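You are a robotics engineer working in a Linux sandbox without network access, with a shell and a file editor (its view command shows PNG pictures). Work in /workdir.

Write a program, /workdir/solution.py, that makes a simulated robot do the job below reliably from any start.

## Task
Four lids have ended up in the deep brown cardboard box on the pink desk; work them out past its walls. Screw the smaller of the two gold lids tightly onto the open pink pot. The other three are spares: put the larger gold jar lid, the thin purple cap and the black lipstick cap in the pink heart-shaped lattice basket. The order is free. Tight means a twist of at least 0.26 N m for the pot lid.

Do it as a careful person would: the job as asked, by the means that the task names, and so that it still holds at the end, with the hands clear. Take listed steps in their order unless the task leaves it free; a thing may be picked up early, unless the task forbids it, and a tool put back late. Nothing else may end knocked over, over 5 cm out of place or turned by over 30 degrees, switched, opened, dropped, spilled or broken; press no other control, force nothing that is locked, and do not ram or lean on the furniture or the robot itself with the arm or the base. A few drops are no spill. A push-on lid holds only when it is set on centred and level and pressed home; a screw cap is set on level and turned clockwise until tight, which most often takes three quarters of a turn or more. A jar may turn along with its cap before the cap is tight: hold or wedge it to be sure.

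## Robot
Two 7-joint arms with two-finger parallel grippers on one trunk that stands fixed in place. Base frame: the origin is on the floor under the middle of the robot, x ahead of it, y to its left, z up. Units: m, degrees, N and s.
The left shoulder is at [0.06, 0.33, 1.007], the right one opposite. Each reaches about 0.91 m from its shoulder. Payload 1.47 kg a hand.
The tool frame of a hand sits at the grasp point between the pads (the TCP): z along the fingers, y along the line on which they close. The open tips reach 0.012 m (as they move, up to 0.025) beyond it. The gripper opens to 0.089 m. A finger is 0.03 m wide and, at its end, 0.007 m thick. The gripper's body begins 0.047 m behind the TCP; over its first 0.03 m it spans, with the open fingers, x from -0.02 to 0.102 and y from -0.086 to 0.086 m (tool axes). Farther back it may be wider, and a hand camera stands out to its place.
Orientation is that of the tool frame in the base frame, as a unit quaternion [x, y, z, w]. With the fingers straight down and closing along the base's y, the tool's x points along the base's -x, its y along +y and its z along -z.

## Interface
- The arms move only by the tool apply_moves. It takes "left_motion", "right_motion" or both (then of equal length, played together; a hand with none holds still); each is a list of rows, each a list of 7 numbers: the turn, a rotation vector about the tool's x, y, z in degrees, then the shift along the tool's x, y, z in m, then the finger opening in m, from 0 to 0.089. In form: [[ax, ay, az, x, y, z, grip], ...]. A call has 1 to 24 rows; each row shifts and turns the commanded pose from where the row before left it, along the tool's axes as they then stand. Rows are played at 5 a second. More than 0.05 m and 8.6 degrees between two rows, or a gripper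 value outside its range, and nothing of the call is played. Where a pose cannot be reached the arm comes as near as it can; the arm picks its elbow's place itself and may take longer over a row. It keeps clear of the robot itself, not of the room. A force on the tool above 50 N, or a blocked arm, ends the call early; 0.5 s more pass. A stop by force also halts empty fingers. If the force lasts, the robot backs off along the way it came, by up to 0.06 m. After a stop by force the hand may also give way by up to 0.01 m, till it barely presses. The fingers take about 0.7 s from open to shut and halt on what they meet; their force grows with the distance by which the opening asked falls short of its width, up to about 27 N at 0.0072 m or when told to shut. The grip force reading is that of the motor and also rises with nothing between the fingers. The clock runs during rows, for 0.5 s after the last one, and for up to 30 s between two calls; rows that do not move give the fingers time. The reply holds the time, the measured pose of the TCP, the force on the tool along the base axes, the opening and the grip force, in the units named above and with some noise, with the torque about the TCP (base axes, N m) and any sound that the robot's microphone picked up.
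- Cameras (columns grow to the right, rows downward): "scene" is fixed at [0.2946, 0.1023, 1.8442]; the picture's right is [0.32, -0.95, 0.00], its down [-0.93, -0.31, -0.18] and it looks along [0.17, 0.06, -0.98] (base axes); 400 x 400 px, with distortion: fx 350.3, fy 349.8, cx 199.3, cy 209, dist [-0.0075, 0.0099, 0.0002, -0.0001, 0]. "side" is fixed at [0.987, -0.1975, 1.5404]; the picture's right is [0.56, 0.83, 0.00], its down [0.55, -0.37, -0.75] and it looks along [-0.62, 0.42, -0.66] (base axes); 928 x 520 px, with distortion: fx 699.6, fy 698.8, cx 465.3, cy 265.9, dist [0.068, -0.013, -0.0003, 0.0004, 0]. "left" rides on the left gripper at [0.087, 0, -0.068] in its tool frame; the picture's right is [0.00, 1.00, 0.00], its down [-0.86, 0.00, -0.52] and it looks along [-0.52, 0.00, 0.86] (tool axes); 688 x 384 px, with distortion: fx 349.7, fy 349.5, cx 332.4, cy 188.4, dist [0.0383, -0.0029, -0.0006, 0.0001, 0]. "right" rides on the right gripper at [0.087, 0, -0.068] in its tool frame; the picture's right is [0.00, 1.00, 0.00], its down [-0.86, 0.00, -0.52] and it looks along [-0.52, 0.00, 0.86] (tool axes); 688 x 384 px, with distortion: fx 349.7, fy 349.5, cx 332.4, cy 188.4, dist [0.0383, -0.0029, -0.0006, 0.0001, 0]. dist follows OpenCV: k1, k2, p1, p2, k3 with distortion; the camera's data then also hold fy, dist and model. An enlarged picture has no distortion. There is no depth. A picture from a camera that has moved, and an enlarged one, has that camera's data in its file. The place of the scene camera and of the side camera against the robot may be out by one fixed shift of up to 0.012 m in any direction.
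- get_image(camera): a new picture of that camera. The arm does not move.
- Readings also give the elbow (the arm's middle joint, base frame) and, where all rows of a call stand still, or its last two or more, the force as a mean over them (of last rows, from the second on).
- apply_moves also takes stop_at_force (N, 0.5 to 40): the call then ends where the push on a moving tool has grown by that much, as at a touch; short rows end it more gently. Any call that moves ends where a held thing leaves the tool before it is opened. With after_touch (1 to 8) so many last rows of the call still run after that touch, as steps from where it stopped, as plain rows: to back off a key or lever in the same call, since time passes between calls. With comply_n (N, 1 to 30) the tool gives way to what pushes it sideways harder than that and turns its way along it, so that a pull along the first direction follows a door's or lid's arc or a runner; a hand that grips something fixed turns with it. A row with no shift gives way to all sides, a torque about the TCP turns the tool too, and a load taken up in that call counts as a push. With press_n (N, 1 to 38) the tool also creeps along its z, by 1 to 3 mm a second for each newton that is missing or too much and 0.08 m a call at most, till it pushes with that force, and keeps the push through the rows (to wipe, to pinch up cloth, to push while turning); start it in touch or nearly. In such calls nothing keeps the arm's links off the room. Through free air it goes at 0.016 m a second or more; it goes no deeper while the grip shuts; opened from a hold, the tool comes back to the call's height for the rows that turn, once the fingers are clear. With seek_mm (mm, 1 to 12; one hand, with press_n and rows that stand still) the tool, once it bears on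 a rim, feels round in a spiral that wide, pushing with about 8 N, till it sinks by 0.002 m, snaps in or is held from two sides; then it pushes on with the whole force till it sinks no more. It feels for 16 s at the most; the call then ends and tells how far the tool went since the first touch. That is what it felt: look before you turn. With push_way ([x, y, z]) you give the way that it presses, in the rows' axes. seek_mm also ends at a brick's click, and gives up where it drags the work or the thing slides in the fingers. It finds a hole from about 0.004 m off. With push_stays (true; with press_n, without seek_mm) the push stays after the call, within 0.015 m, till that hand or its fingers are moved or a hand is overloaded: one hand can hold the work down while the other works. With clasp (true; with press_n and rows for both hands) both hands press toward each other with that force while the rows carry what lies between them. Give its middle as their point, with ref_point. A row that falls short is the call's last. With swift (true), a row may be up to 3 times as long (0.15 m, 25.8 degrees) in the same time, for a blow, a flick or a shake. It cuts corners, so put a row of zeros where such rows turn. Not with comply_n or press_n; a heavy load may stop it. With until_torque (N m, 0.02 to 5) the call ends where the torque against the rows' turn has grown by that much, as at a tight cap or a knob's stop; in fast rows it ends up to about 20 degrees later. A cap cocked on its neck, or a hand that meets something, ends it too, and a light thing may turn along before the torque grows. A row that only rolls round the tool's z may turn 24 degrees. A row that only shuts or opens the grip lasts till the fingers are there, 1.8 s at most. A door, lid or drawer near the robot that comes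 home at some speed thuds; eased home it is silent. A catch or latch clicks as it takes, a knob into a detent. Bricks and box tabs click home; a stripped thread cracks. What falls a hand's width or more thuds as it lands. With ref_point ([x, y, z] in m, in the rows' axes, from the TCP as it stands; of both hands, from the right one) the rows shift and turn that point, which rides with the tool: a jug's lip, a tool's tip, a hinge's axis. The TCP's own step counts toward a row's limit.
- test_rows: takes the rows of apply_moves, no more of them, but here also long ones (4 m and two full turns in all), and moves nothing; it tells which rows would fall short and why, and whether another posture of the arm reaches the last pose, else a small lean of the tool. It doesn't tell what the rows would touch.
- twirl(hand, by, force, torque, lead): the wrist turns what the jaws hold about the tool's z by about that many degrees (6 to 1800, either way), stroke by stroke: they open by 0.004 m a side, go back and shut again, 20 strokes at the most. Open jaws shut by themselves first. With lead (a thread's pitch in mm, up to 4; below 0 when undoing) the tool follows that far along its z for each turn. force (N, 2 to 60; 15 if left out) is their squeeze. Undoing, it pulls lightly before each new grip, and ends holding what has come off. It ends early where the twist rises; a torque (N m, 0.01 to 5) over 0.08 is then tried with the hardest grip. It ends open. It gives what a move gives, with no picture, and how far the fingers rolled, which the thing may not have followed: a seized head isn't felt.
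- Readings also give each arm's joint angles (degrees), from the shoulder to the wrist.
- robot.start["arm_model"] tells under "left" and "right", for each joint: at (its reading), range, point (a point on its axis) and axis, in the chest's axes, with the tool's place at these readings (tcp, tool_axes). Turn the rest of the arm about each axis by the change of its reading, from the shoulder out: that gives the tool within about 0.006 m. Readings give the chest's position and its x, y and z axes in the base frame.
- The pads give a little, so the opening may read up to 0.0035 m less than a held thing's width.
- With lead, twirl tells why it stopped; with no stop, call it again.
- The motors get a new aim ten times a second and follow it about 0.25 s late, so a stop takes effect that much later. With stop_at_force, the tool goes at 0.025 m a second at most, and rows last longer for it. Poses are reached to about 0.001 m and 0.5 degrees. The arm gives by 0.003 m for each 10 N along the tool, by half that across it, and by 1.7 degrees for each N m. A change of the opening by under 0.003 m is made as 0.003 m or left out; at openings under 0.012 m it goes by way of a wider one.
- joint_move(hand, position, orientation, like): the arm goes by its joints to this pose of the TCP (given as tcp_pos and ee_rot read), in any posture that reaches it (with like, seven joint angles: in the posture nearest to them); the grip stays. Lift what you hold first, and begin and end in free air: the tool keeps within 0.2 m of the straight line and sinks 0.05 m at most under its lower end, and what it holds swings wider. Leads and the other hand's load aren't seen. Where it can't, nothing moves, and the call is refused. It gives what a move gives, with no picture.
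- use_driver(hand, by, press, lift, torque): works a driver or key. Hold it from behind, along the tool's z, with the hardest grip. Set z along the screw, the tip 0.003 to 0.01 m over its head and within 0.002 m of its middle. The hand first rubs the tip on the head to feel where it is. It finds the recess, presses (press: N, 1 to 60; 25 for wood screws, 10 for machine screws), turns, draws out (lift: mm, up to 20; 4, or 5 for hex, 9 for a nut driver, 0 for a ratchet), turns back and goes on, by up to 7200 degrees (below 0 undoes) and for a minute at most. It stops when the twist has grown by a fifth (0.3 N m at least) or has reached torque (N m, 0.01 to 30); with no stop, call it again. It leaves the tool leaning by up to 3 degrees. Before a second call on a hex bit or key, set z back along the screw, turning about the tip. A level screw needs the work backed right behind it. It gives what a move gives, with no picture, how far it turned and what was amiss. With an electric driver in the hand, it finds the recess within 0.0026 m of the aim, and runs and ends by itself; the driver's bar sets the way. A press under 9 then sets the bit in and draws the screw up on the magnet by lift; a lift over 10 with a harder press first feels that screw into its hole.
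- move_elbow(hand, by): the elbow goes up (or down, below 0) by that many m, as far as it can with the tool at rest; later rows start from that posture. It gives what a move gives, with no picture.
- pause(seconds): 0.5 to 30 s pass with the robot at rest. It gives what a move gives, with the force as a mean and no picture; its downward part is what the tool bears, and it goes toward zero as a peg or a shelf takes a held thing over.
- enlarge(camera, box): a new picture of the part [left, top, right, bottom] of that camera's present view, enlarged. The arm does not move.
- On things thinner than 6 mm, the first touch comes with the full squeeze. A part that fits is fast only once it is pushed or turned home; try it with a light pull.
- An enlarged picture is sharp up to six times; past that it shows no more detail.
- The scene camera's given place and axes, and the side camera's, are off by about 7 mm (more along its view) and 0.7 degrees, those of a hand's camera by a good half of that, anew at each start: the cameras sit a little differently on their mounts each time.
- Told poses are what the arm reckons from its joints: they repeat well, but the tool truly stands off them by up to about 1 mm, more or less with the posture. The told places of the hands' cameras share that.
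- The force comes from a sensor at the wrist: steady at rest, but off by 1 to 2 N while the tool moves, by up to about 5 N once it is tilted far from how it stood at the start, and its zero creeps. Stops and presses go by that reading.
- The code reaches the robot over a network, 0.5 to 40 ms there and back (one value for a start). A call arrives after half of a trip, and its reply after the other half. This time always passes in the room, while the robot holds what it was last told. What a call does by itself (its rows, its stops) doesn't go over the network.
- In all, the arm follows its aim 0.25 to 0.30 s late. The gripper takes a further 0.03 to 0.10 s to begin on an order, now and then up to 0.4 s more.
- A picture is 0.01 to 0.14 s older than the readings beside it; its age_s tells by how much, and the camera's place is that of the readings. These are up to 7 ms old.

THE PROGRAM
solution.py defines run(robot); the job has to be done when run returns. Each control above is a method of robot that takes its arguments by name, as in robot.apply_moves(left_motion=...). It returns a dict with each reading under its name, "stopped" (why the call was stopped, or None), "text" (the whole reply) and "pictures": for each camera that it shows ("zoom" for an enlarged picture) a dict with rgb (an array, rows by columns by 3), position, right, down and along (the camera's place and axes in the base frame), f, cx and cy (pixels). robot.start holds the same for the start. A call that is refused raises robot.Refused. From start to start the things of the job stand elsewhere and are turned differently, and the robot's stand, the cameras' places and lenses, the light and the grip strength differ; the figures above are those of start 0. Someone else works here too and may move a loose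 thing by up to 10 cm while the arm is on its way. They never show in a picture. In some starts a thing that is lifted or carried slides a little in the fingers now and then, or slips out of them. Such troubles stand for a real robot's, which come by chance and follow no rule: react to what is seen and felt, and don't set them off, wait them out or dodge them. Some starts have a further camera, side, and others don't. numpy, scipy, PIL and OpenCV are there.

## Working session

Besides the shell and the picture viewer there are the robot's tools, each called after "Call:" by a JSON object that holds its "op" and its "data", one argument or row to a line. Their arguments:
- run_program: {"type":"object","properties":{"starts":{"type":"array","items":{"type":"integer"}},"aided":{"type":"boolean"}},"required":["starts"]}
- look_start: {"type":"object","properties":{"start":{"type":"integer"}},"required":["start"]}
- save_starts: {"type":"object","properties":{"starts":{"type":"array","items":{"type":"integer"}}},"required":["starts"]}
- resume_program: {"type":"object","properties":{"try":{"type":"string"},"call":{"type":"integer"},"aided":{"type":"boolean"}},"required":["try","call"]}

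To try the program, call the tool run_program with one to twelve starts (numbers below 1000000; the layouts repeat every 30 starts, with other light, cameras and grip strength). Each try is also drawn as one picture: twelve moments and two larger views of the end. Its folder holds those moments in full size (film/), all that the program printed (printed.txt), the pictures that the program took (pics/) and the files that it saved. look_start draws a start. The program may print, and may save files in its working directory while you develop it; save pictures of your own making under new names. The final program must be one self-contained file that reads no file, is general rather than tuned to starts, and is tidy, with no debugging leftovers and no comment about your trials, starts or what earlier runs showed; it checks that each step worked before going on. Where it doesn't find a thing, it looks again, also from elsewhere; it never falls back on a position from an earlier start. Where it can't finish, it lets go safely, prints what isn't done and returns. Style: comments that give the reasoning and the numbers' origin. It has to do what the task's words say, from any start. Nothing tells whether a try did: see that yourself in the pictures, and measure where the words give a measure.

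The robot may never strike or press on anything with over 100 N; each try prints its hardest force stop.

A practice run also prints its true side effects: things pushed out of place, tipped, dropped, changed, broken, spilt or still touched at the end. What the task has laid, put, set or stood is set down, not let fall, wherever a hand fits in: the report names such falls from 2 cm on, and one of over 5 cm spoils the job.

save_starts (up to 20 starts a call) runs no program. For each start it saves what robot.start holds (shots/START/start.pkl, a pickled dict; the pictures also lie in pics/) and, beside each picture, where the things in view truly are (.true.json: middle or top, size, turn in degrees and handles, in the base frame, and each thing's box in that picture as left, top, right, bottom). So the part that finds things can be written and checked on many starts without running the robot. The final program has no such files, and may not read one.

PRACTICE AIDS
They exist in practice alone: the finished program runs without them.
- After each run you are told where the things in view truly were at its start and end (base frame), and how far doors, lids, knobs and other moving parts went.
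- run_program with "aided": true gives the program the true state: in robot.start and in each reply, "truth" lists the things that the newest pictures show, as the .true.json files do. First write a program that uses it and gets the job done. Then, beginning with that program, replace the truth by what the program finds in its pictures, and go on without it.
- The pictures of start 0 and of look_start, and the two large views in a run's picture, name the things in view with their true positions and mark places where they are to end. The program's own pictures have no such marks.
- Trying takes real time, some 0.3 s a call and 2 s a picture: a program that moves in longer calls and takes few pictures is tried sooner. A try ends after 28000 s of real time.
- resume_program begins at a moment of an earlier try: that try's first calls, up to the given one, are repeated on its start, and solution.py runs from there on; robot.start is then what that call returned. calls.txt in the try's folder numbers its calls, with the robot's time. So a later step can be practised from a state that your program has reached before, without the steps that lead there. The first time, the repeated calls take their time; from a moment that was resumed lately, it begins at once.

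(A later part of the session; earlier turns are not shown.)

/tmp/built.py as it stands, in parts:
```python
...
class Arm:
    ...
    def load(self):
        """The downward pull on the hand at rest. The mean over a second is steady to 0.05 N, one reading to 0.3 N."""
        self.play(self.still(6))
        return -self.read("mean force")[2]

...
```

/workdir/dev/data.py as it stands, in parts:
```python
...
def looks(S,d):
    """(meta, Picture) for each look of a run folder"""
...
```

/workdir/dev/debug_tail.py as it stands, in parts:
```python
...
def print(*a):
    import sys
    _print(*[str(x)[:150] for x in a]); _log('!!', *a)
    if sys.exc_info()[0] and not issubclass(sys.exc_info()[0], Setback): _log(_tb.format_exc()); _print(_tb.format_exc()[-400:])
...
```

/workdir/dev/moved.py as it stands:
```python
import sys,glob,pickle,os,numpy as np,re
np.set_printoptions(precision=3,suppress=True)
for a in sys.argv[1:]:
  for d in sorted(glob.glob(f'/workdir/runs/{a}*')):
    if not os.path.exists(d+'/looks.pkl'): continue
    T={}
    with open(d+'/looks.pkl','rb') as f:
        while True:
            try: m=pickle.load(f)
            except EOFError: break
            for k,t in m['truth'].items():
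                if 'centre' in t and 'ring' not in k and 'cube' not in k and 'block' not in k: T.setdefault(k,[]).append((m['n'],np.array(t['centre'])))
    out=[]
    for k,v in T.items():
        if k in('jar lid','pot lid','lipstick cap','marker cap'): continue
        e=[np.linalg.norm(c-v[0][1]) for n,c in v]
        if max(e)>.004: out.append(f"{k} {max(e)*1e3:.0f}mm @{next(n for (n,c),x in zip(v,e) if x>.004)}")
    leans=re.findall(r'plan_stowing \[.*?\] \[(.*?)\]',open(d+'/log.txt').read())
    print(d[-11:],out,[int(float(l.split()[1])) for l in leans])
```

```bash
cd /workdir; python3 dev/moved.py 040; grep -n "^!!\|^> stow\|^> put_back\|^> let_go\|plan_stowing\|STOP\|see basket\|sound\|heard" runs/040_start83/log.txt | sed -e 's/ F\[/ F[/; s/T\[.*STOP/STOP/' | cut -c1-210 | head -120
```

```text
40_start130 [] [-14, -20, -17]
040_start82 ['rose balm pot 5mm @203', 'size marker 49mm @136'] [2, 0, -12]
040_start83 ['rose balm pot 5mm @399', 'size marker 49mm @114', 'lattice basket 30mm @168'] [0, 0, 0, 0, 0, -5, -6, -5, -10, -11, -17, -9, -1, 7, 13, 6, 13, -11]
040_start84 ['rose balm pot 4mm @258', 'size marker 49mm @135'] [0, 0, -11]
040_start85 ['size marker 49mm @136'] [-1, 0, -10]
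040_start86 ['size marker 49mm @148'] [-1, 0, -10]
040_start87 ['size marker 49mm @134'] [-1, 0, -11]
040_start88 ['size marker 49mm @136'] [1, 0, -12]
040_start89 ['rose balm pot 9mm @195', 'size marker 49mm @145'] [-1, 0, -10]
040_start90 ['size marker 49mm @135'] [0, 0, -10]
040_start91 [] [0, 0, 0]
040_start92 ['size marker 49mm @100'] [-1, 0, -10]
129:> stow  jar lid
134:   see basket [0.7125 0.3868 0.7734 0.     0.    ] score 0.41 ERR [ -0.5  -0.3 -62.6] tilt 0 yaw -90.0
137:   see basket [  0.7123   0.3872   0.7734 180.       0.    ] score 0.57 ERR [ -0.7   0.2 -62.6] tilt 0 yaw -90.0
159:  #68 t97.0 apply l n18 {'stop_at_force': 3.0} p[0.6419, 0.0723, 0.8172] a[180.  -0.  -0.] F[0.2, 0.2, 0.9] STOP stopped in row 8 (left hand): the force on the tool changed by as much as was asked; the comm
181:  #81 t120.6 apply l n11 {'stop_at_force': 3.0} p[0.6605, 0.0552, 0.7974] a[200.  32.   0.] F[0.2, 1.1, 1.0] STOP stopped in row 9 (left hand): the force on the tool changed by as much as was asked; the com
188:    plan_stowing [0.7003 0.3992 0.8308] [ 0.  0. 11.] room 0.0030 w0.0 None
189:  #86 t130.4 apply l n22  p[0.6966, 0.3708, 0.9989] a[347.  -0.  11.] F[-0.1, 0.7, 0.1] STOP stopped in row 20 (left hand): the held thing left the tool; the commanded pose is now the measured one 
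190:!! put the jar lid in the basket: the jar lid slipped out of the fingers
193:> stow  jar lid
279:!! put the jar lid in the basket: the jar lid is not to be seen on the desk
281:> stow  purple cap
307:    plan_stowing [0.7039 0.3635 0.8475] [345.  -0.   0.] room 0.0032 w0.0 None
310:   see basket [  0.7123   0.3861   0.7747 180.       0.    ] score 0.40 ERR [ -0.7  -0.9 -61.3] tilt 0 yaw -90.0
312:  #165 t226.1 apply l n7 {'stop_at_force': 3.0} p[0.7038, 0.3626, 0.8659] a[345.   0.   0.] F[0.2, 0.1, 0.0] STOP stopped in row 6 (left hand): the force on the tool changed by as much as was asked; the com
314:    plan_stowing [0.7051 0.4256 0.8475] [352.  -0.   0.] room 0.0032 w0.0 None
317:   see basket [  0.7154   0.3901   0.7747 180.25     0.    ] score 0.33 ERR [  0.4  -0.9 -61.3] tilt 0 yaw -90.0
319:  #170 t235.4 apply l n7 {'stop_at_force': 3.0} p[0.7088, 0.4296, 0.8851] a[352.  -0.   0.] F[0.1, 0.4, 0.9] STOP stopped in row 5 (left hand): the force on the tool changed by as much as was asked; the com
321:    plan_stowing [0.7076 0.3842 0.8475] [349.  -0.   0.] room 0.0031 w0.0 None
324:   see basket [   0.7145    0.3901    0.7747 -179.75      0.    ] score 0.37 ERR [ -0.5  -0.9 -61.3] tilt 0 yaw -90.0
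326:  #175 t243.0 apply l n7 {'stop_at_force': 3.0} p[0.707, 0.384, 0.9201] a[349.   0.   0.] F[0.0, 0.3, 0.2] STOP stopped in row 3 (left hand): the force on the tool changed by as much as was asked; the comma
327:!! put the purple cap in the basket: the purple cap did not go down into the basket
329:> put_back  left
333:  #180 t254.1 apply l n14 {'stop_at_force': 3.0} p[0.5747, 0.0791, 0.8573] a[191.  -0.   0.] F[0.1, 0.2, 0.4] STOP stopped in row 4 (left hand): the force on the tool changed by as much as was asked; the co
334:> let_go  left
338:> stow  purple cap
363:    plan_stowing [0.7067 0.4079 0.8483] [352.   0.  -0.] room 0.0033 w0.0 None
367:   see basket [   0.7146    0.39      0.7747 -180.        0.    ] score 0.33 ERR [ -0.4  -1.  -61.3] tilt 0 yaw -90.0
369:  #200 t287.6 apply l n7 {'stop_at_force': 3.0} p[0.7072, 0.408, 0.9269] a[352.   0.  -0.] F[0.0, 0.2, 0.3] STOP stopped in row 3 (left hand): the force on the tool changed by as much as was asked; the comm
371:    plan_stowing [0.7176 0.3476 0.8487] [ 0. -5. -0.] room 0.0039 w0.0 None
374:   see basket [  0.7149   0.3901   0.7747 180.125    0.    ] score 0.40 ERR [ -0.1  -0.9 -61.3] tilt 0 yaw -90.0
377:  #206 t300.2 apply l n16 {'stop_at_force': 3.0} p[0.718, 0.3483, 0.8455] a[ 0. -5. -1.] F[0.5, 0.1, 0.5] STOP stopped in row 11 (left hand): the force on the tool changed by as much as was asked; the comma
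378:> let_go  left
386:   see basket [   0.7146    0.3912    0.7747 -179.625     0.    ] score 0.50 ERR [ -1.4   0.2 -61.3] tilt 0 yaw -90.0
387:> stow  lipstick cap
408:    plan_stowing [0.7229 0.396  0.8319] [346.  -6.   2.] room 0.0041 w0.0 None
411:   see basket [   0.715     0.3902    0.7747 -180.        0.    ] score 0.39 ERR [ -1.   -0.8 -61.3] tilt 0 yaw -90.0
413:  #229 t341.6 apply l n7 {'stop_at_force': 3.0} p[0.7235, 0.3939, 0.9213] a[346.  -6.   2.] F[0.3, 0.3, 0.8] STOP stopped in row 3 (left hand): the force on the tool changed by as much as was asked; the com
415:    plan_stowing [0.7243 0.4176 0.8317] [345.  -5.   1.] room 0.0035 w0.0 None
418:   see basket [  0.715    0.3899   0.7747 180.25     0.    ] score 0.35 ERR [ -1.   -1.1 -61.3] tilt 0 yaw -90.0
420:  #234 t349.3 apply l n7 {'stop_at_force': 3.0} p[0.7253, 0.4167, 0.9218] a[345.  -5.   1.] F[0.3, 0.0, 0.5] STOP stopped in row 3 (left hand): the force on the tool changed by as much as was asked; the com
422:    plan_stowing [0.7252 0.4186 0.832 ] [ 12. -10. -10.] room 0.0030 w0.0 None
425:   see basket [   0.7144    0.3902    0.7747 -180.25      0.    ] score 0.39 ERR [ -1.6  -0.8 -61.3] tilt 0 yaw -90.0
427:  #239 t357.7 apply l n7 {'stop_at_force': 3.0} p[0.725, 0.4195, 0.9211] a[ 12. -10. -10.] F[0.6, 0.3, 0.5] STOP stopped in row 3 (left hand): the force on the tool changed by as much as was asked; the comm
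428:!! put the lipstick cap in the basket: the lipstick cap did not go down into the basket
430:> put_back  left
434:  #244 t370.3 apply l n14 {'stop_at_force': 3.0} p[0.5859, 0.0188, 0.84] a[185.   0.   0.] F[0.4, 0.2, 0.5] STOP stopped in row 5 (left hand): the force on the tool changed by as much as was asked; the comm
435:> let_go  left
439:> stow  lipstick cap
460:    plan_stowing [0.7269 0.3991 0.8321] [ 12. -11. -12.] room 0.0030 w0.0 None
461:  #260 t398.1 apply l n24  p[0.6848, 0.2844, 0.9834] a[318. -11.   1.] F[0.7, 0.1, 0.2] STOP stopped in row 18 (left hand): the held thing left the tool; the commanded pose is now the measured one ['heard: 
462:!! put the lipstick cap in the basket: the lipstick cap slipped out of the fingers
465:> stow  lipstick cap
475:   see basket [  0.715    0.3909   0.7747 180.125    0.    ] score 0.40 ERR [ -1.   -0.1 -61.3] tilt 0 yaw -90.0
487:  #273 t429.3 apply l n12 {'stop_at_force': 3.0} p[0.6354, 0.3236, 0.8014] a[202.  26.  -0.] F[0.7, 0.7, 1.0] STOP stopped in row 9 (left hand): the force on the tool changed by as much as was asked; the co
494:    plan_stowing [0.7266 0.3988 0.8503] [  9. -17. -11.] room 0.0032 w0.0 None
498:   see basket [   0.715     0.3906    0.7747 -179.875     0.    ] score 0.43 ERR [ -1.   -0.4 -61.3] tilt 0 yaw -90.0
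500:  #282 t447.0 apply l n7 {'stop_at_force': 3.0} p[0.7269, 0.3988, 0.9002] a[  9. -18. -12.] F[0.7, 0.1, 1.3] STOP stopped in row 4 (left hand): the force on the tool changed by as much as was asked; the com
502:    plan_stowing [0.7245 0.3598 0.8257] [ 0. -9. -5.] room 0.0020 w0.0 None
505:   see basket [   0.715     0.3901    0.7747 -179.75      0.    ] score 0.44 ERR [ -1.   -0.9 -61.3] tilt 0 yaw -90.0
507:  #287 t456.4 apply l n7 {'stop_at_force': 3.0} p[0.7243, 0.3593, 0.8774] a[360.  -9.  -5.] F[0.5, -0.1, 1.2] STOP stopped in row 4 (left hand): the force on the tool changed by as much as was asked; the co
509:    plan_stowing [0.7057 0.4095 0.8321] [ 8. -1. 12.] room 0.0031 w0.0 None
512:   see basket [   0.7151    0.3906    0.7747 -179.75      0.    ] score 0.35 ERR [ -0.9  -0.4 -61.3] tilt 0 yaw -90.0
514:  #292 t465.6 apply l n7 {'stop_at_force': 3.0} p[0.7061, 0.4095, 0.8941] a[ 8. -1. 12.] F[-0.1, 0.7, 0.0] STOP stopped in row 4 (left hand): the force on the tool changed by as much as was asked; the comma
515:!! put the lipstick cap in the basket: the lipstick cap did not go down into the basket
517:> put_back  left
521:  #297 t479.5 apply l n13 {'stop_at_force': 3.0} p[0.6347, 0.3255, 0.807] a[202.  27.   0.] F[0.6, 0.7, 0.8] STOP stopped in row 9 (left hand): the force on the tool changed by as much as was asked; the com
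522:> let_go  left
526:> stow  lipstick cap
531:   see basket [   0.7152    0.3911    0.7747 -179.875     0.    ] score 0.39 ERR [ -0.8   0.1 -61.3] tilt 0 yaw -90.0
543:  #309 t508.5 apply l n11 {'stop_at_force': 3.0} p[0.6346, 0.3268, 0.8015] a[201.  26.   0.] F[0.5, 0.8, 0.9] STOP stopped in row 9 (left hand): the force on the tool changed by as much as was asked; the co
550:    plan_stowing [0.6978 0.366  0.8408] [  4.   7. -12.] room 0.0031 w0.0 None
554:   see basket [   0.7151    0.3904    0.7749 -179.5       0.    ] score 0.33 ERR [ -0.9  -0.6 -61.1] tilt 0 yaw -90.0
556:  #318 t526.9 apply l n7 {'stop_at_force': 3.0} p[0.6974, 0.365, 0.8767] a[  4.   7. -12.] F[0.3, -0.3, 0.4] STOP stopped in row 5 (left hand): the force on the tool changed by as much as was asked; the com
558:    plan_stowing [0.7045 0.4075 0.8389] [ 18.  13. -12.] room 0.0031 w0.0 None
561:   see basket [ 0.67    0.3826  0.7749 92.75    0.    ] score 0.25 ERR [-42.  -14.4 -61.1] tilt 0 yaw -92.0
566:   see basket [ 0.7105  0.397   0.7749 -2.125   0.    ] score 0.50 ERR [ -1.5  -0.  -61.1] tilt 0 yaw -92.0
570:    plan_stowing [0.69   0.3961 0.8353] [359.   6.  12.] room 0.0028 w0.0 None
573:   see basket [ 0.7109  0.3967  0.7749 -2.125   0.    ] score 0.38 ERR [ -1.1  -0.3 -61.1] tilt 0 yaw -92.0
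575:  #330 t551.5 apply l n7 {'stop_at_force': 3.0} p[0.6903, 0.3945, 0.8638] a[359.   6.  12.] F[-0.1, 0.3, -0.1] STOP stopped in row 5 (left hand): the force on the tool changed by as much as was asked; the c
577:    plan_stowing [0.7009 0.4096 0.8372] [ 14.  13. -12.] room 0.0032 w0.0 None
580:   see basket [0.635  0.3722 0.7749 3.375  0.    ] score 0.22 ERR [-78.  -44.8 -61.1] tilt 0 yaw -91.0
585:   see basket [ 0.7119  0.4174  0.7749 -1.125   0.    ] score 0.49 ERR [ -1.1   0.4 -61.1] tilt 0 yaw -91.0
589:    plan_stowing [0.7231 0.4431 0.8248] [355. -11.   6.] room 0.0035 w0.0 None
592:   see basket [ 0.7121  0.4166  0.7749 -1.25    0.    ] score 0.43 ERR [ -0.9  -0.4 -61.1] tilt 0 yaw -91.0
595:  #343 t578.9 apply l n16 {'stop_at_force': 3.0} p[0.7227, 0.4424, 0.831] a[355. -10.   6.] F[0.6, 0.2, 1.3] STOP stopped in row 6 (left hand): the force on the tool changed by as much as was asked; the com
596:> let_go  left
606:   see basket [ 0.7117  0.4172  0.7749 -1.375   0.    ] score 0.43 ERR [ -1.3   0.2 -61.1] tilt 0 yaw -91.0
627:  #362 t615.3 apply r n19 {'stop_at_force': 3.0} p[0.6436, -0.0461, 0.8174] a[270.   0.   0.] F[0.2, -0.5, -0.1] STOP stopped in row 9 (right hand): the force on the tool changed by as much as was asked; th
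646:  #375 t641.3 apply r n11 {'stop_at_force': 3.0} p[0.6336, -0.0208, 0.7966] a[315.   0.  -0.] F[0.3, -0.2, 0.1] STOP stopped in row 9 (right hand): the force on the tool changed by as much as was asked; the
661:  #384 t654.2 apply r n12 {'stop_at_force': 3.0} p[0.4631, 0.1465, 0.8356] a[15. -0. -0.] F[0.7, 0.4, -0.2] STOP stopped in row 10 (right hand): the force on the tool changed by as much as was asked; the co
673:> let_go  right
718:  #426 t733.1 apply l n10 {'until_torque': 0.15} p[0.4815, 0.1673, 0.8515] a[212. -27.   9.] F[0.6, 0.1, 0.2] STOP stopped in row 6 (left hand): the torque grew by the amount asked; the commanded pose is no
731:> put_back  left
734:  #439 t752.8 apply l n13 {'stop_at_force': 3.0} p[0.4673, 0.1472, 0.8345] a[220.  -0.   0.] F[0.1, 0.2, -0.1] STOP stopped in row 8 (left hand): the force on the tool changed by as much as was asked; the c
735:> let_go  left
745:!! the pot lid is screwed on with a twist of 0.44 N m
746:> stow  jar lid
753:   see basket [ 0.7116  0.4171  0.7753 -1.      0.    ] score 0.48 ERR [ -1.4   0.1 -60.7] tilt 0 yaw -91.0
```

```bash
cd /workdir; cat dev/pm.py; sed -n 186,282p runs/040_start83/log.txt | cut -c1-190 | grep -v "apply\|move_" | head -70; python3 - <<'EOF'
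import pickle
with open('/workdir/runs/040_start83/looks.pkl','rb') as f:
    while True:
        try: m=pickle.load(f)
        except EOFError: break
        t=m['truth'].get('jar lid')
        if m['n']>80 and t: print(m['n'],t['centre'],t.get('tilt'),t.get('yaw'),end=' | ')
EOF
```

```text
import sys,glob,re,cv2,numpy as np,os
# pm.py RUN START n1 n2 ... : montage of the pictures of these calls
def files(d):
    out={}
    calls=[(int(m[1]),m[2]) for m in re.finditer(r'#(\d+) image (\w+)',open(d+'/log.txt').read())]
    for cam in set(c for _,c in calls):
        fs=sorted([f for f in glob.glob(f'{d}/pics/*_{cam}.png') if not os.path.basename(f).startswith('000')],key=lambda f:int(os.path.basename(f).split('_')[0]))
        out.update(zip([n for n,c in calls if c==cam],fs))
    return out
if __name__=='__main__':
    d=glob.glob(f'/workdir/runs/{int(sys.argv[1]):03d}_start{sys.argv[2]}')[0];F=files(d);ims=[]
    for n in map(int,sys.argv[3:]):
        n=min(k for k in F if k>=n);im=cv2.resize(cv2.imread(F[n]),(688,384));cv2.putText(im,str(n),(5,20),0,.7,(0,255,0),2);ims.append(im)
    if len(ims)%2 and len(ims)>1: ims.append(0*ims[0])
    cv2.imwrite('/workdir/dev/m.png',ims[0] if len(ims)==1 else np.vstack([np.hstack(ims[i:i+2]) for i in range(0,len(ims),2)]))
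> hover  left basket 
    plan_stowing [0.7003 0.3992 0.8308] [ 0.  0. 11.] room 0.0030 w0.0 None
!! put the jar lid in the basket: the jar lid slipped out of the fingers
> make_safe 
> stow  jar lid
> locate  left jar lid
  #90 image left
   see jar lid None score 0.00 
   see jar lid [0.7122 0.4209 0.7857 0.     0.    ] score 0.17 ERR [ -8.8  16.9 -34.3] tilt 90 yaw -124.0
  #93 image left
   see jar lid None score 0.00 
   see jar lid [0.5706 0.2564 0.7817 0.     0.    ] score 0.25 ERR [-150.4 -147.6  -38.3] tilt 90 yaw -124.0
  #96 image left
   see jar lid None score 0.00 
   see jar lid [0.7323 0.4207 0.7857 0.     0.    ] score 0.34 ERR [ 11.3  16.7 -34.3] tilt 90 yaw -124.0
  #99 image left
   see box [0.62   0.0195 0.8197 0.     0.    ] score 0.88 ERR [ 0.  -0.5 -0.3] tilt 0 yaw -90.0
   see jar lid [ 0.6555 -0.0298  0.7857  0.      0.    ] score 0.30 ERR [ -65.5 -433.8  -34.3] tilt 90 yaw -124.0
   see jar lid [ 0.7041 -0.2204  0.7817  0.      0.    ] score 0.22 ERR [ -16.9 -624.4  -38.3] tilt 90 yaw -124.0
  #102 image left
   see box [0.6191 0.0199 0.8197 0.125  0.    ] score 0.81 ERR [-0.9 -0.1 -0.3] tilt 0 yaw -90.0
   see jar lid [ 0.6584 -0.0295  0.7857  0.      0.    ] score 0.29 ERR [ -62.6 -433.5  -34.3] tilt 90 yaw -124.0
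   see jar lid [ 0.7194 -0.2146  0.7817  0.      0.    ] score 0.21 ERR [  -1.6 -618.6  -38.3] tilt 90 yaw -124.0
  #105 image left
   see jar lid None score 0.00 
   see jar lid [0.9349 0.1331 0.7817 0.     0.    ] score 0.23 ERR [ 213.9 -270.9  -38.3] tilt 90 yaw -124.0
  #108 image left
   see jar lid None score 0.00 
   see jar lid [0.7078 0.416  0.7857 0.     0.    ] score 0.30 ERR [-13.2  12.  -34.3] tilt 90 yaw -124.0
  #111 image left
   see jar lid [ 0.6622 -0.0397  0.7857  0.      0.    ] score 0.40 ERR [ -58.7 -443.7  -34.3] tilt 90 yaw -124.0
   see jar lid [0.7042 0.4234 0.7857 0.     0.    ] score 0.36 ERR [-16.8  19.4 -34.3] tilt 90 yaw -124.0
  #114 image left
   see jar lid [0.6124 0.0476 0.7857 0.     0.    ] score 0.08 ERR [-108.6 -356.4  -34.3] tilt 90 yaw -124.0
   see jar lid [0.5694 0.2628 0.7817 0.     0.    ] score 0.20 ERR [-151.6 -141.3  -38.3] tilt 90 yaw -124.0
  #117 image left
   see jar lid [ 0.6559 -0.0292  0.7857  0.      0.    ] score 0.45 ERR [ -65.1 -433.2  -34.3] tilt 90 yaw -124.0
   see jar lid [0.535  0.2818 0.7817 0.     0.    ] score 0.21 ERR [-186.  -122.2  -38.3] tilt 90 yaw -124.0
  #120 image left
   see jar lid [ 0.6552 -0.0224  0.7857  0.      0.    ] score 0.14 ERR [ -65.7 -426.4  -34.3] tilt 90 yaw -124.0
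   see jar lid [0.5618 0.2616 0.7817 0.     0.    ] score 0.20 ERR [-159.2 -142.4  -38.3] tilt 90 yaw -124.0
  #123 image left
   see box [0.6198 0.0192 0.8197 0.3125 0.    ] score 0.51 ERR [-0.2 -0.8 -0.3] tilt 0 yaw -90.0
   see jar lid [ 0.6572 -0.0307  0.7857  0.      0.    ] score 0.32 ERR [ -63.8 -434.7  -34.3] tilt 90 yaw -124.0
   see jar lid [0.9236 0.1183 0.7817 0.     0.    ] score 0.22 ERR [ 202.6 -285.7  -38.3] tilt 90 yaw -124.0
  #126 image left
   see box [0.6195 0.0202 0.8197 0.125  0.    ] score 0.60 ERR [-0.5  0.2 -0.3] tilt 0 yaw -90.0
   see jar lid [ 0.6618 -0.0428  0.7857  0.      0.    ] score 0.34 ERR [ -59.2 -446.8  -34.3] tilt 90 yaw -124.0
   see jar lid [0.7157 0.2358 0.7817 0.     0.    ] score 0.32 ERR [  -5.3 -168.2  -38.3] tilt 90 yaw -124.0
  #129 image left
   see box [0.6189 0.0192 0.8197 0.     0.    ] score 0.87 ERR [-1.1 -0.8 -0.3] tilt 0 yaw -90.0
   see jar lid [ 0.6574 -0.0318  0.7857  0.      0.    ] score 0.27 ERR [ -63.6 -435.8  -34.3] tilt 90 yaw -124.0
   see jar lid [0.4751 0.1305 0.8187 0.     0.    ] score 0.26 ERR [-245.9 -273.5   -1.3] tilt 90 yaw -124.0
  #132 image left
   see box [0.6189 0.02   0.8197 0.125  0.    ] score 0.82 ERR [-1.1 -0.  -0.3] tilt 0 yaw -90.0
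   see jar lid [ 0.6385 -0.0448  0.7857  0.      0.    ] score 0.28 ERR [ -82.5 -448.8  -34.3] tilt 90 yaw -124.0
   see jar lid [0.5311 0.1644 0.7817 0.     0.    ] score 0.34 ERR [-189.9 -239.6  -38.3] tilt 90 yaw -124.0
  #137 image right
   see jar lid [ 0.6441 -0.041   0.7857  0.      0.    ] score 0.33 ERR [ -76.9 -445.   -34.3] tilt 90 yaw -124.0
   see jar lid [ 0.6729 -0.0624  0.7817  0.      0.    ] score 0.37 ERR [ -48.1 -466.4  -38.3] tilt 90 yaw -124.0
  #140 image right
   see jar lid [ 0.6607 -0.0338  0.7857  0.      0.    ] score 0.29 ERR [ -60.3 -437.8  -34.3] tilt 90 yaw -124.0
   see jar lid [ 0.6714 -0.0794  0.7817  0.      0.    ] score 0.32 ERR [ -49.6 -483.4  -38.3] tilt 90 yaw -124.0
  #143 image right
   see jar lid [0.6222 0.0752 0.7857 0.     0.    ] score 0.33 ERR [ -98.8 -328.8  -34.3] tilt 90 yaw -124.0
   see jar lid [ 0.5693 -0.0621  0.7817  0.      0.    ] score 0.42 ERR [-151.7 -466.1  -38.3] tilt 90 yaw -124.0
  #147 image right
   see jar lid [ 0.6533 -0.0299  0.7857  0.      0.    ] score 0.32 ERR [ -67.7 -433.9  -34.3] tilt 90 yaw -124.0
   see jar lid [ 0.5684 -0.0873  0.7817  0.      0.    ] score 0.31 ERR [-152.6 -491.3  -38.3] tilt 90 yaw -124.0
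!! put the jar lid in the basket: the jar lid is not to be seen on the desk
90 [0.721, 0.404, 0.82] 90 -124.0 | 93 [0.721, 0.404, 0.82] 90 -124.0 | 96 [0.721, 0.404, 0.82] 90 -124.0 | 99 [0.721, 0.404, 0.82] 90 -124.0 | 102 [0.721, 0.404, 0.82] 90 -124.0 | 105 [0.721, 0.404, 0.82] 90 -124.0 | 108 [0.721, 0.404, 0.82] 90 -124.0 | 111 [0.721, 0.404, 0.82] 90 -124.0 | 114 [0.721, 0.404, 0.82] 90 -124.0 | 117 [0.721, 0.404, 0.82] 90 -124.0 | 120 [0.721, 0.404, 0.82] 90 -124.0 | 123 [0.721, 0.404, 0.82] 90 -124.0 | 126 [0.721, 0.404, 0.82] 90 -124.0 | 129 [0.721, 0.404, 0.82] 90 -124.0 | 132 [0.721, 0.404, 0.82] 90 -124.0 | 137 [0.721, 0.404, 0.82] 90 -124.0 | 140 [0.721, 0.404, 0.82] 90 -124.0 | 143 [0.721, 0.404, 0.82] 90 -124.0 | 147 [0.721, 0.404, 0.82] 90 -124.0 | 152 [0.721, 0.404, 0.82] 90 -124.0 | 155 [0.721, 0.404, 0.82] 90 -124.0 | 163 [0.721, 0.404, 0.82] 90 -124.0 | 168 [0.725, 0.41, 0.82] 90 -125.0 | 173 [0.725, 0.41, 0.82] 90 -125.0 | 186 [0.725, 0.41, 0.82] 90 -125.0 | 189 [0.725, 0.41, 0.82] 90 -125.0 | 198 [0.725, 0.41, 0.82] 90 -125.0 | 203 [0.725, 0.41, 0.82] 90 -125.0 | 213 [0.725, 0.41, 0.82] 90 -125.0 | 216 [0.725, 0.41, 0.82] 90 -125.0 | 219 [0.725, 0.41, 0.82] 90 -125.0 | 227 [0.725, 0.41, 0.82] 90 -125.0 | 232 [0.725, 0.41, 0.82] 90 -125.0 | 237 [0.725, 0.41, 0.82] 90 -125.0 | 250 [0.725, 0.41, 0.82] 90 -125.0 | 253 [0.725, 0.41, 0.82] 90 -125.0 | 264 [0.725, 0.41, 0.82] 90 -125.0 | 267 [0.725, 0.41, 0.82] 90 -125.0 | 270 [0.725, 0.41, 0.82] 90 -125.0 | 280 [0.725, 0.41, 0.82] 90 -125.0 | 285 [0.725, 0.41, 0.82] 90 -125.0 | 290 [0.725, 0.41, 0.82] 90 -125.0 | 303 [0.726, 0.41, 0.82] 90 -125.0 | 306 [0.726, 0.41, 0.82] 90 -125.0 | 316 [0.726, 0.41, 0.82] 90 -125.0 | 321 [0.711, 0.402, 0.82] 90 -127.0 | 325 [0.711, 0.402, 0.82] 90 -127.0 | 328 [0.711, 0.402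, 0.82] 90 -127.0 | 333 [0.712, 0.408, 0.786] 180 -124.0 | 337 [0.712, 0.408, 0.786] 180 -124.0 | 340 [0.712, 0.408, 0.786] 180 -124.0 | 350 [0.713, 0.409, 0.786] 180 -124.0 | 356 [0.713, 0.409, 0.786] 180 -124.0 | 359 [0.713, 0.409, 0.786] 180 -124.0 | 369 [0.713, 0.409, 0.786] 180 -124.0 | 372 [0.713, 0.409, 0.786] 180 -124.0 | 381 [0.713, 0.409, 0.786] 180 -124.0 | 399 [0.713, 0.409, 0.786] 180 -124.0 | 449 [0.713, 0.409, 0.786] 180 -124.0 | 454 [0.713, 0.409, 0.786] 180 -124.0 | 
```

```bash
cd /workdir; python3 dev/pm.py 40 83 90 93 96 163; cat dev/src/20_picture.py dev/src/25_find.py
```

```text
# ---------------------------------------------------------------------------- pictures

DESK_PINK = (0.52, 0.10)  # log(red/green) and log(blue/green) of the desk in neutral light


class Picture:
    """A camera picture that maps between pixels and the base frame."""

    def __init__(self, data, cast=None):
        self.rgb = np.ascontiguousarray(data["rgb"], np.uint8)
        self.cast = colour_cast(self.rgb) if cast is None else cast
        self.focal = np.array([data["f"], data.get("fy", data["f"])])
        self.middle = np.array([data["cx"], data["cy"]])
        self.lens = np.array(data.get("dist", np.zeros(5)), float)
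        self.told = (np.array(data["position"], float),
                     Rotation.from_matrix(np.array([data["right"], data["down"], data["along"]]).T).as_matrix())
        self.place, self.axes = self.told
        self.hidden = np.zeros(self.rgb.shape[:2], np.uint8)
        self.maps = {}

    def correct(self, error):
        """Apply a mounting error: a shift (m) and a turn (rad), both in the camera's own axes."""
        place, axes = self.told
        self.place, self.axes = place + axes @ error[:3], axes @ Rotation.from_rotvec(error[3:]).as_matrix()
        return self

    def covered_by(self, points):
        """The pixels that a convex body covers."""
        hull = cv2.convexHull(self.pixels(points).round().astype(np.int32))
        return cv2.fillConvexPoly(np.zeros(self.hidden.shape, np.uint8), hull, 1)

    def in_line(self, body, points):
        """Which of the points lie in front of a convex body or behind it."""
        columns, rows = np.moveaxis(self.pixels(points), -1, 0)
        return ndimage.map_coordinates(self.covered_by(body), [rows, columns], order=0) > 0

    def hide(self, points):
        """Leave out what a finger or a load covers, and 7 pixels round it."""
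        ahead = points[(points - self.place) @ self.axes[:, 2] > 0.03]
        self.hidden |= cv2.dilate(self.covered_by(ahead), disc(15))

    def split(self, rim):
        """Two copies: one that shows only what is seen through an opening, one that shows only the rest."""
        through, rest, opening = copy.copy(self), copy.copy(self), self.covered_by(rim)
        through.hidden, through.maps = self.hidden | (1 - opening), {}
        rest.hidden, rest.maps = self.hidden | opening, {}
        return through, rest

    def pixels(self, points):
        local = (points - self.place) @ self.axes
        # Far outside the picture the lens formula folds back, so such points are held at its border.
        x, y = np.moveaxis(np.clip(local[..., :2] / np.maximum(local[..., 2:], 1e-3), -1.5, 1.5), -1, 0)
        k1, k2, p1, p2, k3 = self.lens
        r2 = x * x + y * y
        radial = 1 + r2 * (k1 + r2 * (k2 + r2 * k3))
        return np.stack([x * radial + 2 * p1 * x * y + p2 * (r2 + 2 * x * x),
                         y * radial + 2 * p2 * x * y + p1 * (r2 + 2 * y * y)], -1) * self.focal + self.middle

    def own_rays(self, pixels):
        matrix = np.array([[self.focal[0], 0, self.middle[0]], [0, self.focal[1], self.middle[1]], [0, 0, 1]])
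        flat = cv2.undistortPoints(np.asarray(pixels, float).reshape(-1, 1, 2), matrix, self.lens)[:, 0]
        return unit(np.c_[flat, np.ones(len(flat))])

    def size_of(self, length, point):
        return length * self.focal[0] / max((point - self.place) @ self.axes[:, 2], 0.05)

    def sample(self, kind, pixels):
        """The map of this kind at these pixels; NaN where the picture shows nothing."""
        if kind not in self.maps:
            self.maps[kind] = np.where(self.hidden, np.nan, colour_map(self.rgb, self.cast, kind)).astype(np.float32)
        return ndimage.map_coordinates(self.maps[kind], [pixels[..., 1], pixels[..., 0]], order=1, cval=np.nan)

    def change(self, kind, pixels, step):
        """By how much that map rises from one step before these pixels to one step past them."""
        return self.sample(kind, pixels + step) - self.sample(kind, pixels - step)


def disc(size):
    return cv2.getStructuringElement(cv2.MORPH_ELLIPSE, (size, size))


def log_colours(rgb, blur=0.8, offset=6.0):
    """The logarithms of red/green, of blue/green and of green. The two ratios hardly change in a shadow;
    the blur and the offset keep the grain of dark pixels down."""
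    red, green, blue = np.moveaxis(np.log(cv2.GaussianBlur(rgb.astype(np.float32), (0, 0), blur) + offset), -1, 0)
    return red - green, blue - green, green


def colour_cast(rgb):
    """What the light and the camera add to the two ratios, judged by the desk's pink."""
    reddish, bluish, _ = log_colours(rgb)
    desk = (reddish > 0.3) & (reddish + bluish > 0.3) & (rgb[..., 0] > 70) & (rgb.max(-1) < 240)
    return np.median([reddish[desk], bluish[desk]], axis=1) - DESK_PINK if desk.mean() > 0.02 else np.zeros(2)


def colour_map(rgb, cast, kind):
    """How unlike the named colour each pixel is; the numbers are each paint's ratios in neutral light."""
    dark = kind in ("black", "hueless")
    reddish, bluish, green = log_colours(rgb, 1.2, 1.5) if dark else log_colours(rgb)
    reddish, bluish = reddish - cast[0], bluish - cast[1]
    if dark:
        veil = 0.4 * np.clip((np.log(16) - green) / 0.5, 0, 1)  # stray light from the desk reddens the darkest pixels
        hue = np.hypot(reddish - np.clip(reddish, 0.05, 0.35 + veil), bluish - 0.03)
        shade = cv2.morphologyEx(green, cv2.MORPH_OPEN, disc(9))  # without the narrow highlight along a glossy cap
        if kind == "black":
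            return np.minimum(hue, 0.6) + np.maximum(shade - np.log(10), 0) / 2
        return cv2.dilate(hue + np.maximum(shade - np.log(70), 0) / 2, disc(5))  # without the seams between two colours
    if kind == "gold":  # card is nearly as yellow, but darker; a highlight washes the yellow out, but outshines card
        yellow = np.clip(-bluish, 0, 1)
        shine = 0.45 * np.maximum(green - np.log(20), 0) * yellow + 1.2 * np.clip(green - np.log(170), 0, 2 * yellow)
        glare = np.clip((cv2.GaussianBlur(rgb, (0, 0), 0.8).min(-1) - 235.0) / 15, 0, 1)
        return bluish + 1.0 - shine - 0.5 * glare
    if kind == "brown":
        return np.hypot(reddish - 0.22, np.maximum(bluish + 0.4, 0))
    if kind == "purple":  # both ratios grow on its shaded side
        return np.hypot(np.maximum(np.abs(reddish - 0.45 * bluish) - 0.1, 0), np.minimum(bluish - 0.5, 0))
    if kind == "white":
        return np.hypot(np.hypot(reddish - 0.03, bluish + 0.08), 0.5 * np.minimum(green - np.log(130), 0))
    if kind == "desk":  # glare fades its pink toward white; no shadow on it is as dark as its image in black gloss
        least = 0.35 * np.clip((np.log(200) - green) / 0.5, 0, 1)
        off_hue = np.hypot(np.minimum(reddish - least, 0), np.maximum(np.abs(bluish - reddish / 5) - 0.08, 0))
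        return off_hue + np.maximum(np.log(30) - green, 0)
    if kind == "pink":
        return np.hypot(np.minimum(reddish - 0.3, 0), np.minimum(bluish + 0.08, 0))
    return np.exp(green) if kind == "green" else green


def shared_features(pictures, middle):
    """Match features between each two pictures. All are first redrawn as the level through `middle`
    would look from straight above, so that one feature has the same look and nearly the same place in all.
    Gives for each match the numbers of the two pictures, and the two rays in their cameras' own axes."""
    step = 0.001
    plan = level_grid(middle, 0.42, step).reshape(841, 841, 3)
    sift = cv2.SIFT_create(contrastThreshold=0.015)
    features = []
    for number, picture in enumerate(pictures):
        view = picture.sample("green", picture.pixels(plan))
        clear = cv2.erode(np.isfinite(view).astype(np.uint8), np.ones((13, 13)))
        view = np.nan_to_num(view).clip(0, 255).astype(np.uint8)
        upright = [cv2.KeyPoint(*pt, size, 0, 0, octave)
                   for pt, size, octave in {(k.pt, k.size, k.octave) for k in sift.detect(view, clear)}]
        keys, looks = sift.compute(view, upright)
        if len(keys) > 10:
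            # OpenCV's SIFT reports its points a quarter of a pixel too far right and down.
            places = plan[0, 0] + np.array([[k.pt[0] - 0.25, k.pt[1] - 0.25, 0] for k in keys]) * step
            features.append((number, places, picture.own_rays(picture.pixels(places)), looks))
    numbers, rays = [], []
    for (a, places_a, rays_a, looks_a), (b, places_b, rays_b, looks_b) in itertools.combinations(features, 2):
        unlike = cdist(looks_a, looks_b) + 1000 * (cdist(places_a, places_b) > 0.08)
        best, second = np.sort(unlike, axis=1)[:, :2].T
        good = (best < 0.8 * second) & (best < 280)
        numbers += [(a, b)] * good.sum()
        rays.append(np.stack([rays_a[good], rays_b[unlike.argmin(1)[good]]], 1))
    return np.array(numbers), np.concatenate(rays)


def mounting_errors(views, middle):
    """How each hand camera truly sits on its mount, from the rule that the rays to one feature must meet.
    `views` holds each camera's pictures. They are solved together, since one may see little but plain desk."""
    pictures = [picture.correct(np.zeros(6)) for own in views for picture in own]
    cameras = np.repeat(range(len(views)), [len(own) for own in views])
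    numbers, rays = shared_features(pictures, middle)
    told_places, told_axes = (np.array(part) for part in zip(*(picture.told for picture in pictures)))
    # The unknowns count in units of their told spread: first each mount's, then each arm pose's.
    spread = np.repeat([[0.003, 0.005]] * len(views) + [[0.0004, 0.0007]] * len(pictures), 3, axis=1)

    def misses(unknowns):
        errors = unknowns.reshape(-1, 6) * spread
        errors = errors[cameras] + errors[len(views):]
        places = (told_places + rotate(told_axes, errors[:, :3]))[numbers]
        axes = (told_axes @ Rotation.from_rotvec(errors[:, 3:]).as_matrix())[numbers]
        base = unit(places[:, 1] - places[:, 0])
        across = np.cross(base[:, None], rotate(axes, rays))
        skew = (np.cross(across[:, 0], across[:, 1]) * base).sum(1)
        return pictures[0].focal[0] * skew / np.linalg.norm(across, axis=(1, 2))

    unknowns = np.zeros(spread.size)
    for scale in (8.0, 4.0, 2.0, 1.0, 0.7, 0.5, 0.5):  # pixels; false matches lose their weight step by step
        weight = 1 / (1 + (misses(unknowns) / scale) ** 2) / min(scale, 1.0)
        unknowns = least_squares(lambda u: np.r_[weight * misses(u), u], unknowns, method="lm").x
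    return (unknowns.reshape(-1, 6) * spread)[:len(views)]
# ---------------------------------------------------------------------------- finding things
# A pose is a row of five numbers: x, y, z of the middle, then the yaw and the tilt of the axis in degrees.

SEEN = 0.5          # true outlines score 0.55 to 0.95, chance ones up to 0.45
SURE = 0.6          # chance ones of black or gold score up to 0.55 among the other things on the desk
CLEAR = 0.7         # no wrong pose of the right thing scores this much from above
BASKET_SEEN = 0.3   # its true edges score 0.35 to 0.6, chance ones up to 0.27
STILL_THERE = 0.6   # this share of those scores is enough at the very place where a thing was before


def pose_axes(poses):
    return Rotation.from_euler("ZY", poses[..., 3:5], degrees=True).as_matrix()


def put(thing, pose):
    thing.centre, thing.axes = pose[:3].copy(), pose_axes(pose)


def last_pose(thing):
    lying = abs(thing.axes[2, 2]) < 0.5
    return np.r_[thing.centre, bearing(thing.axes[:, 2 if lying else 0]), 90 * lying]


def outline_score(pictures, solid, poses, width, sharp=False, end_only=False):
    """For each pose, how much more the solid's colour shows just inside its outline than just outside:
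    the mean round the outline and over the pictures, from -1 to 1. `width` is how far it looks, in m."""
    axes = pose_axes(poses)
    corners = solid.corners
    following = np.roll(corners, -1, axis=0)
    outward = unit(np.cross(following - corners, Z))
    shares = (np.arange(48 // len(corners)) + 0.5)[:, None, None, None] / (48 // len(corners))
    total = 0.0
    for picture in pictures:
        eye = np.einsum("nj,njk->nk", picture.place - poses[:, :3], axes)
        # A side that faces the camera adds its far edge to the outline, any other side its near edge.
        facing = eye @ outward.T > (corners * outward).sum(1)
        way = np.where(eye[:, 2:] > 0, 1.0, -1.0)
        levels = np.repeat(np.where(facing & (not end_only), -way, way) * solid.length / 2, 2, axis=1)
        ring = np.stack([corners, following], 1).reshape(-1, 3) + levels[..., None] * Z
        start = picture.pixels(poses[:, None, :3] + np.einsum("njk,nmk->nmj", axes, ring))
        run = np.roll(start, -1, axis=1) - start
        length = np.linalg.norm(run, axis=-1)
        out = run[..., ::-1] * [-1, 1] * (way / np.maximum(length, 1e-9))[..., None]
        spots = start + shares * run
        wide = out * max(1.5, picture.size_of(max(width, 0.0025), poses[:, :3].mean(0)))
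        contrast = np.tanh(picture.change(solid.colour, spots, wide) / 0.35)
        if sharp:
            contrast = contrast + np.sqrt(np.abs(picture.change("green", spots, out)) / 40 + 0.05)
        shown = np.maximum((np.isfinite(contrast).mean(0) * length).sum(1), 0.7 * length.sum(1) + 1e-9)
        total += (np.nan_to_num(contrast).mean(0) * length).sum(1) / shown
    return total / len(pictures)


def climb(score, pose, steps, finest=0.0002):
    """Improve a pose by trying its neighbours, in ever smaller steps. Gives the pose and its score."""
    steps = np.array(steps, float)
    around = np.array(list(itertools.product(*[(0, -1, 1) if step else (0,) for step in steps])))
    while True:
        for _ in range(8):
            scores = score(pose + around * steps, steps[:3].max())
            pose = pose + around[scores.argmax()] * steps
            if scores.argmax() == 0:
                break
        if steps[:3].max() <= finest:
            return pose, scores.max()
        steps /= 2


def search(score, poses, steps, finest=0.0002, tries=3):
    """Score all the poses, and refine the best few that lie well apart."""
    if not len(poses):
        return []
    scores = np.concatenate([score(poses[k:k + 1000], max(steps[:3])) for k in range(0, len(poses), 1000)])
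    found = []
    while len(found) < tries and np.isfinite(scores.max()):
        pose = poses[scores.argmax()]
        found.append(climb(score, pose, steps, finest))
        scores[np.linalg.norm(poses[:, :3] - pose[:3], axis=1) < 3 * max(steps[:3])] = -np.inf
    return found


def coloured(pictures, kind, points, limit):
    """Which of the points show this colour in at least half of the pictures that show them at all."""
    unlike = np.array([picture.sample(kind, picture.pixels(points)) for picture in pictures])
    return (unlike < limit).sum(0) >= np.maximum(np.isfinite(unlike).sum(0) / 2, 1)


def turned(points, yaws, tilt=0.0):
    return np.vstack([np.c_[points, np.tile([yaw, tilt], (len(points), 1))] for yaw in yaws])


def thing_score(pictures, thing, poses, width, sharp=False):
    """A glossy side mirrors the floor, so the top's outline counts too; the pot is told by its balm alone."""
    lying = poses[0, 4] > 60
    ends = [True] if thing.colour == "white" else [False] if thing.colour == "purple" or lying else [False, True]
    score = np.mean([outline_score(pictures, thing, poses, width, sharp, end_only) for end_only in ends], axis=0)
    if thing.colour != "black" or sharp:
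        return score
    # A shadow can be as dark as the black cap, but it keeps the hue of what it falls on.
    shares = np.linspace(-0.3, 0.3, 5) if lying else np.array([0.5])
    spine = poses[:, None, :3] + shares[:, None] * thing.length * pose_axes(poses)[:, None, :, 2]
    hues = np.array([picture.sample("hueless", picture.pixels(spine)) for picture in pictures])
    return score * np.nan_to_num(np.clip((0.5 - hues) / 0.2, 0, 1)).mean((0, 2))


def best_of(found):
    return max(found, key=lambda hit: hit[1], default=(None, 0.0))


def spot_cylinder(pictures, thing, places):
    """The best pose of a thing that stands or lies on one of these places, and its score."""
    score = functools.partial(thing_score, pictures, thing)
    kind, limit = {"gold": ("gold", 0.6), "black": ("hueless", 0.5)}.get(thing.colour, (thing.colour, 0.25))
    standing = places[coloured(pictures, kind, places + thing.length * Z, limit)]
    pose, best = best_of(search(score, turned(standing + thing.length / 2 * Z, [0]), [0.003, 0.003, 0, 0, 0]))
    if thing.length > 3 * thing.radius:
        lying = places[coloured(pictures, kind, places + thing.radius * Z, limit)]
        rival = best_of(search(score, turned(lying + thing.radius * Z, range(0, 180, 15), 90), [0.003, 0.003, 0, 6, 0]))
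        # One end of the lying black cap scores as well as all of it; when it does stand, that scores 0.2 more.
        if rival[1] > max(best - 0.1 * (thing.colour == "black"), min(best, SEEN)):
            pose, best = rival
    return (None if pose is None else sharpen(pictures, thing, pose)), best


def spot_again(pictures, thing):
    """The best pose of a thing right by its last one, and its score."""
    last = last_pose(thing)
    pose, score = climb(functools.partial(thing_score, pictures, thing), last, [0.002, 0.002, 0, 4 * thing.lying, 0])
    return sharpen(pictures, thing, pose), score * (apart(pose, last) < 0.006)


def sharpen(pictures, thing, pose):
    """Colour is blurred in these cameras, so the last millimetres go by the edges of brightness too."""
    near = turned(level_grid(pose[:3], 0.003, 0.001), [pose[3]], pose[4])
    score = functools.partial(thing_score, pictures, thing, sharp=True)
    return search(score, near, [0.0005, 0.0005, 0, 0, 0], tries=1)[0][0]


def spot_box(pictures, box, middles, steps, finest):
    """The best pose of the box with its centre near one of these points, and its score."""
    score = functools.partial(outline_score, pictures, box)
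    return best_of(search(score, turned(middles, range(0, 180, 15)), steps, finest))


def refit_box(pictures, box, pose):
    """The best pose of the box near this one, its height included, and its score."""
    return climb(functools.partial(outline_score, pictures, box), pose, [0.008, 0.008, 0.008, 4, 0])


def edge_score(picture, basket, poses, width):
    """For each pose, how much more the brightness changes across the basket's edges than along them.
    Its pink is the desk's, so it is told by its long clean edges among the short ones of the lattice.
    At least three quarters of them show that pink, which sets it apart from other open boxes."""
    points, ways = basket.edges()
    spots, ahead = (picture.pixels(poses[:, None, :3] + np.einsum("njk,mk->nmj", pose_axes(poses), p))
                    for p in (points, points + 0.001 * ways))
    along = unit(ahead - spots + 1e-9) * max(1.2, picture.size_of(width, poses[:, :3].mean(0)))
    change = [np.tanh(np.abs(picture.change("light", spots, way)) / 0.3) for way in (along[..., ::-1] * [-1, 1], along)]
    contrast = change[0] - change[1]
    shown = np.maximum(np.isfinite(contrast).sum(1), 0.7 * len(points))
    pink = (picture.sample("desk", spots) < 0.08).sum(1) / shown
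    return np.nansum(contrast, axis=1) / shown * np.minimum(pink / 0.75, 1)


def likely_poses(picture, basket, middle, reach):
    """A rough edge score for every place within reach and every yaw; gives the best place for each yaw.
    In the picture redrawn as one level would look from straight above, to move the basket is only to shift."""
    step, border = 0.002, 50
    plan = level_grid(middle, reach + border * step, step)
    plan = plan.reshape(round(len(plan) ** 0.5), -1, 3)
    points, ways = basket.edges()
    levels, slopes = (points[:, 2] / 0.004).round() * 0.004, {}
    for z in set(levels):
        light, unlike = (picture.sample(kind, picture.pixels(plan + z * Z)) for kind in ("light", "desk"))
        slopes[z] = np.nan_to_num(np.dstack(np.gradient(light)[::-1])) * (unlike < 0.08)[..., None]
    poses = []
    for yaw in range(0, 180, 4):
        axes, total = turn(Z, yaw), 0.0
        for z, slope in slopes.items():
            change = np.tanh(np.abs(slope @ axes[:2, :2].astype(np.float32)) / 0.15)
            contrast = change[..., 0] - change[..., 1]
            for point, way in zip(points[levels == z], ways[levels == z]):
                x, y, _ = (axes @ point / step).round().astype(int)
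                total += contrast[border + y:y - border, border + x:x - border] * (-1 if way[0] else 1)
        poses.append(np.r_[plan[border:-border, border:-border].reshape(-1, 3)[total.argmax()], yaw, 0])
    return np.array(poses)


def spot_basket(picture, basket, middle, reach):
    """The best pose near `middle`, and its score. The inner edge of a rim can pass for the outer one, so the
    best pose's neighbours are searched again, and a new pose has to be clearly better than the last one."""
    score, steps = functools.partial(edge_score, picture, basket), [0.002, 0.002, 0, 2, 0]
    pose, _ = best_of(search(score, likely_poses(picture, basket, middle, reach), steps, tries=5))
    fresh = best_of(search(score, turned(level_grid(pose[:3], 0.01, 0.002), pose[3] + np.array([-3, 0, 3])), steps))
    again = (None, -1.0) if basket.axes is None else climb(score, last_pose(basket), steps)
    return fresh if fresh[1] > again[1] + 0.04 else again
```

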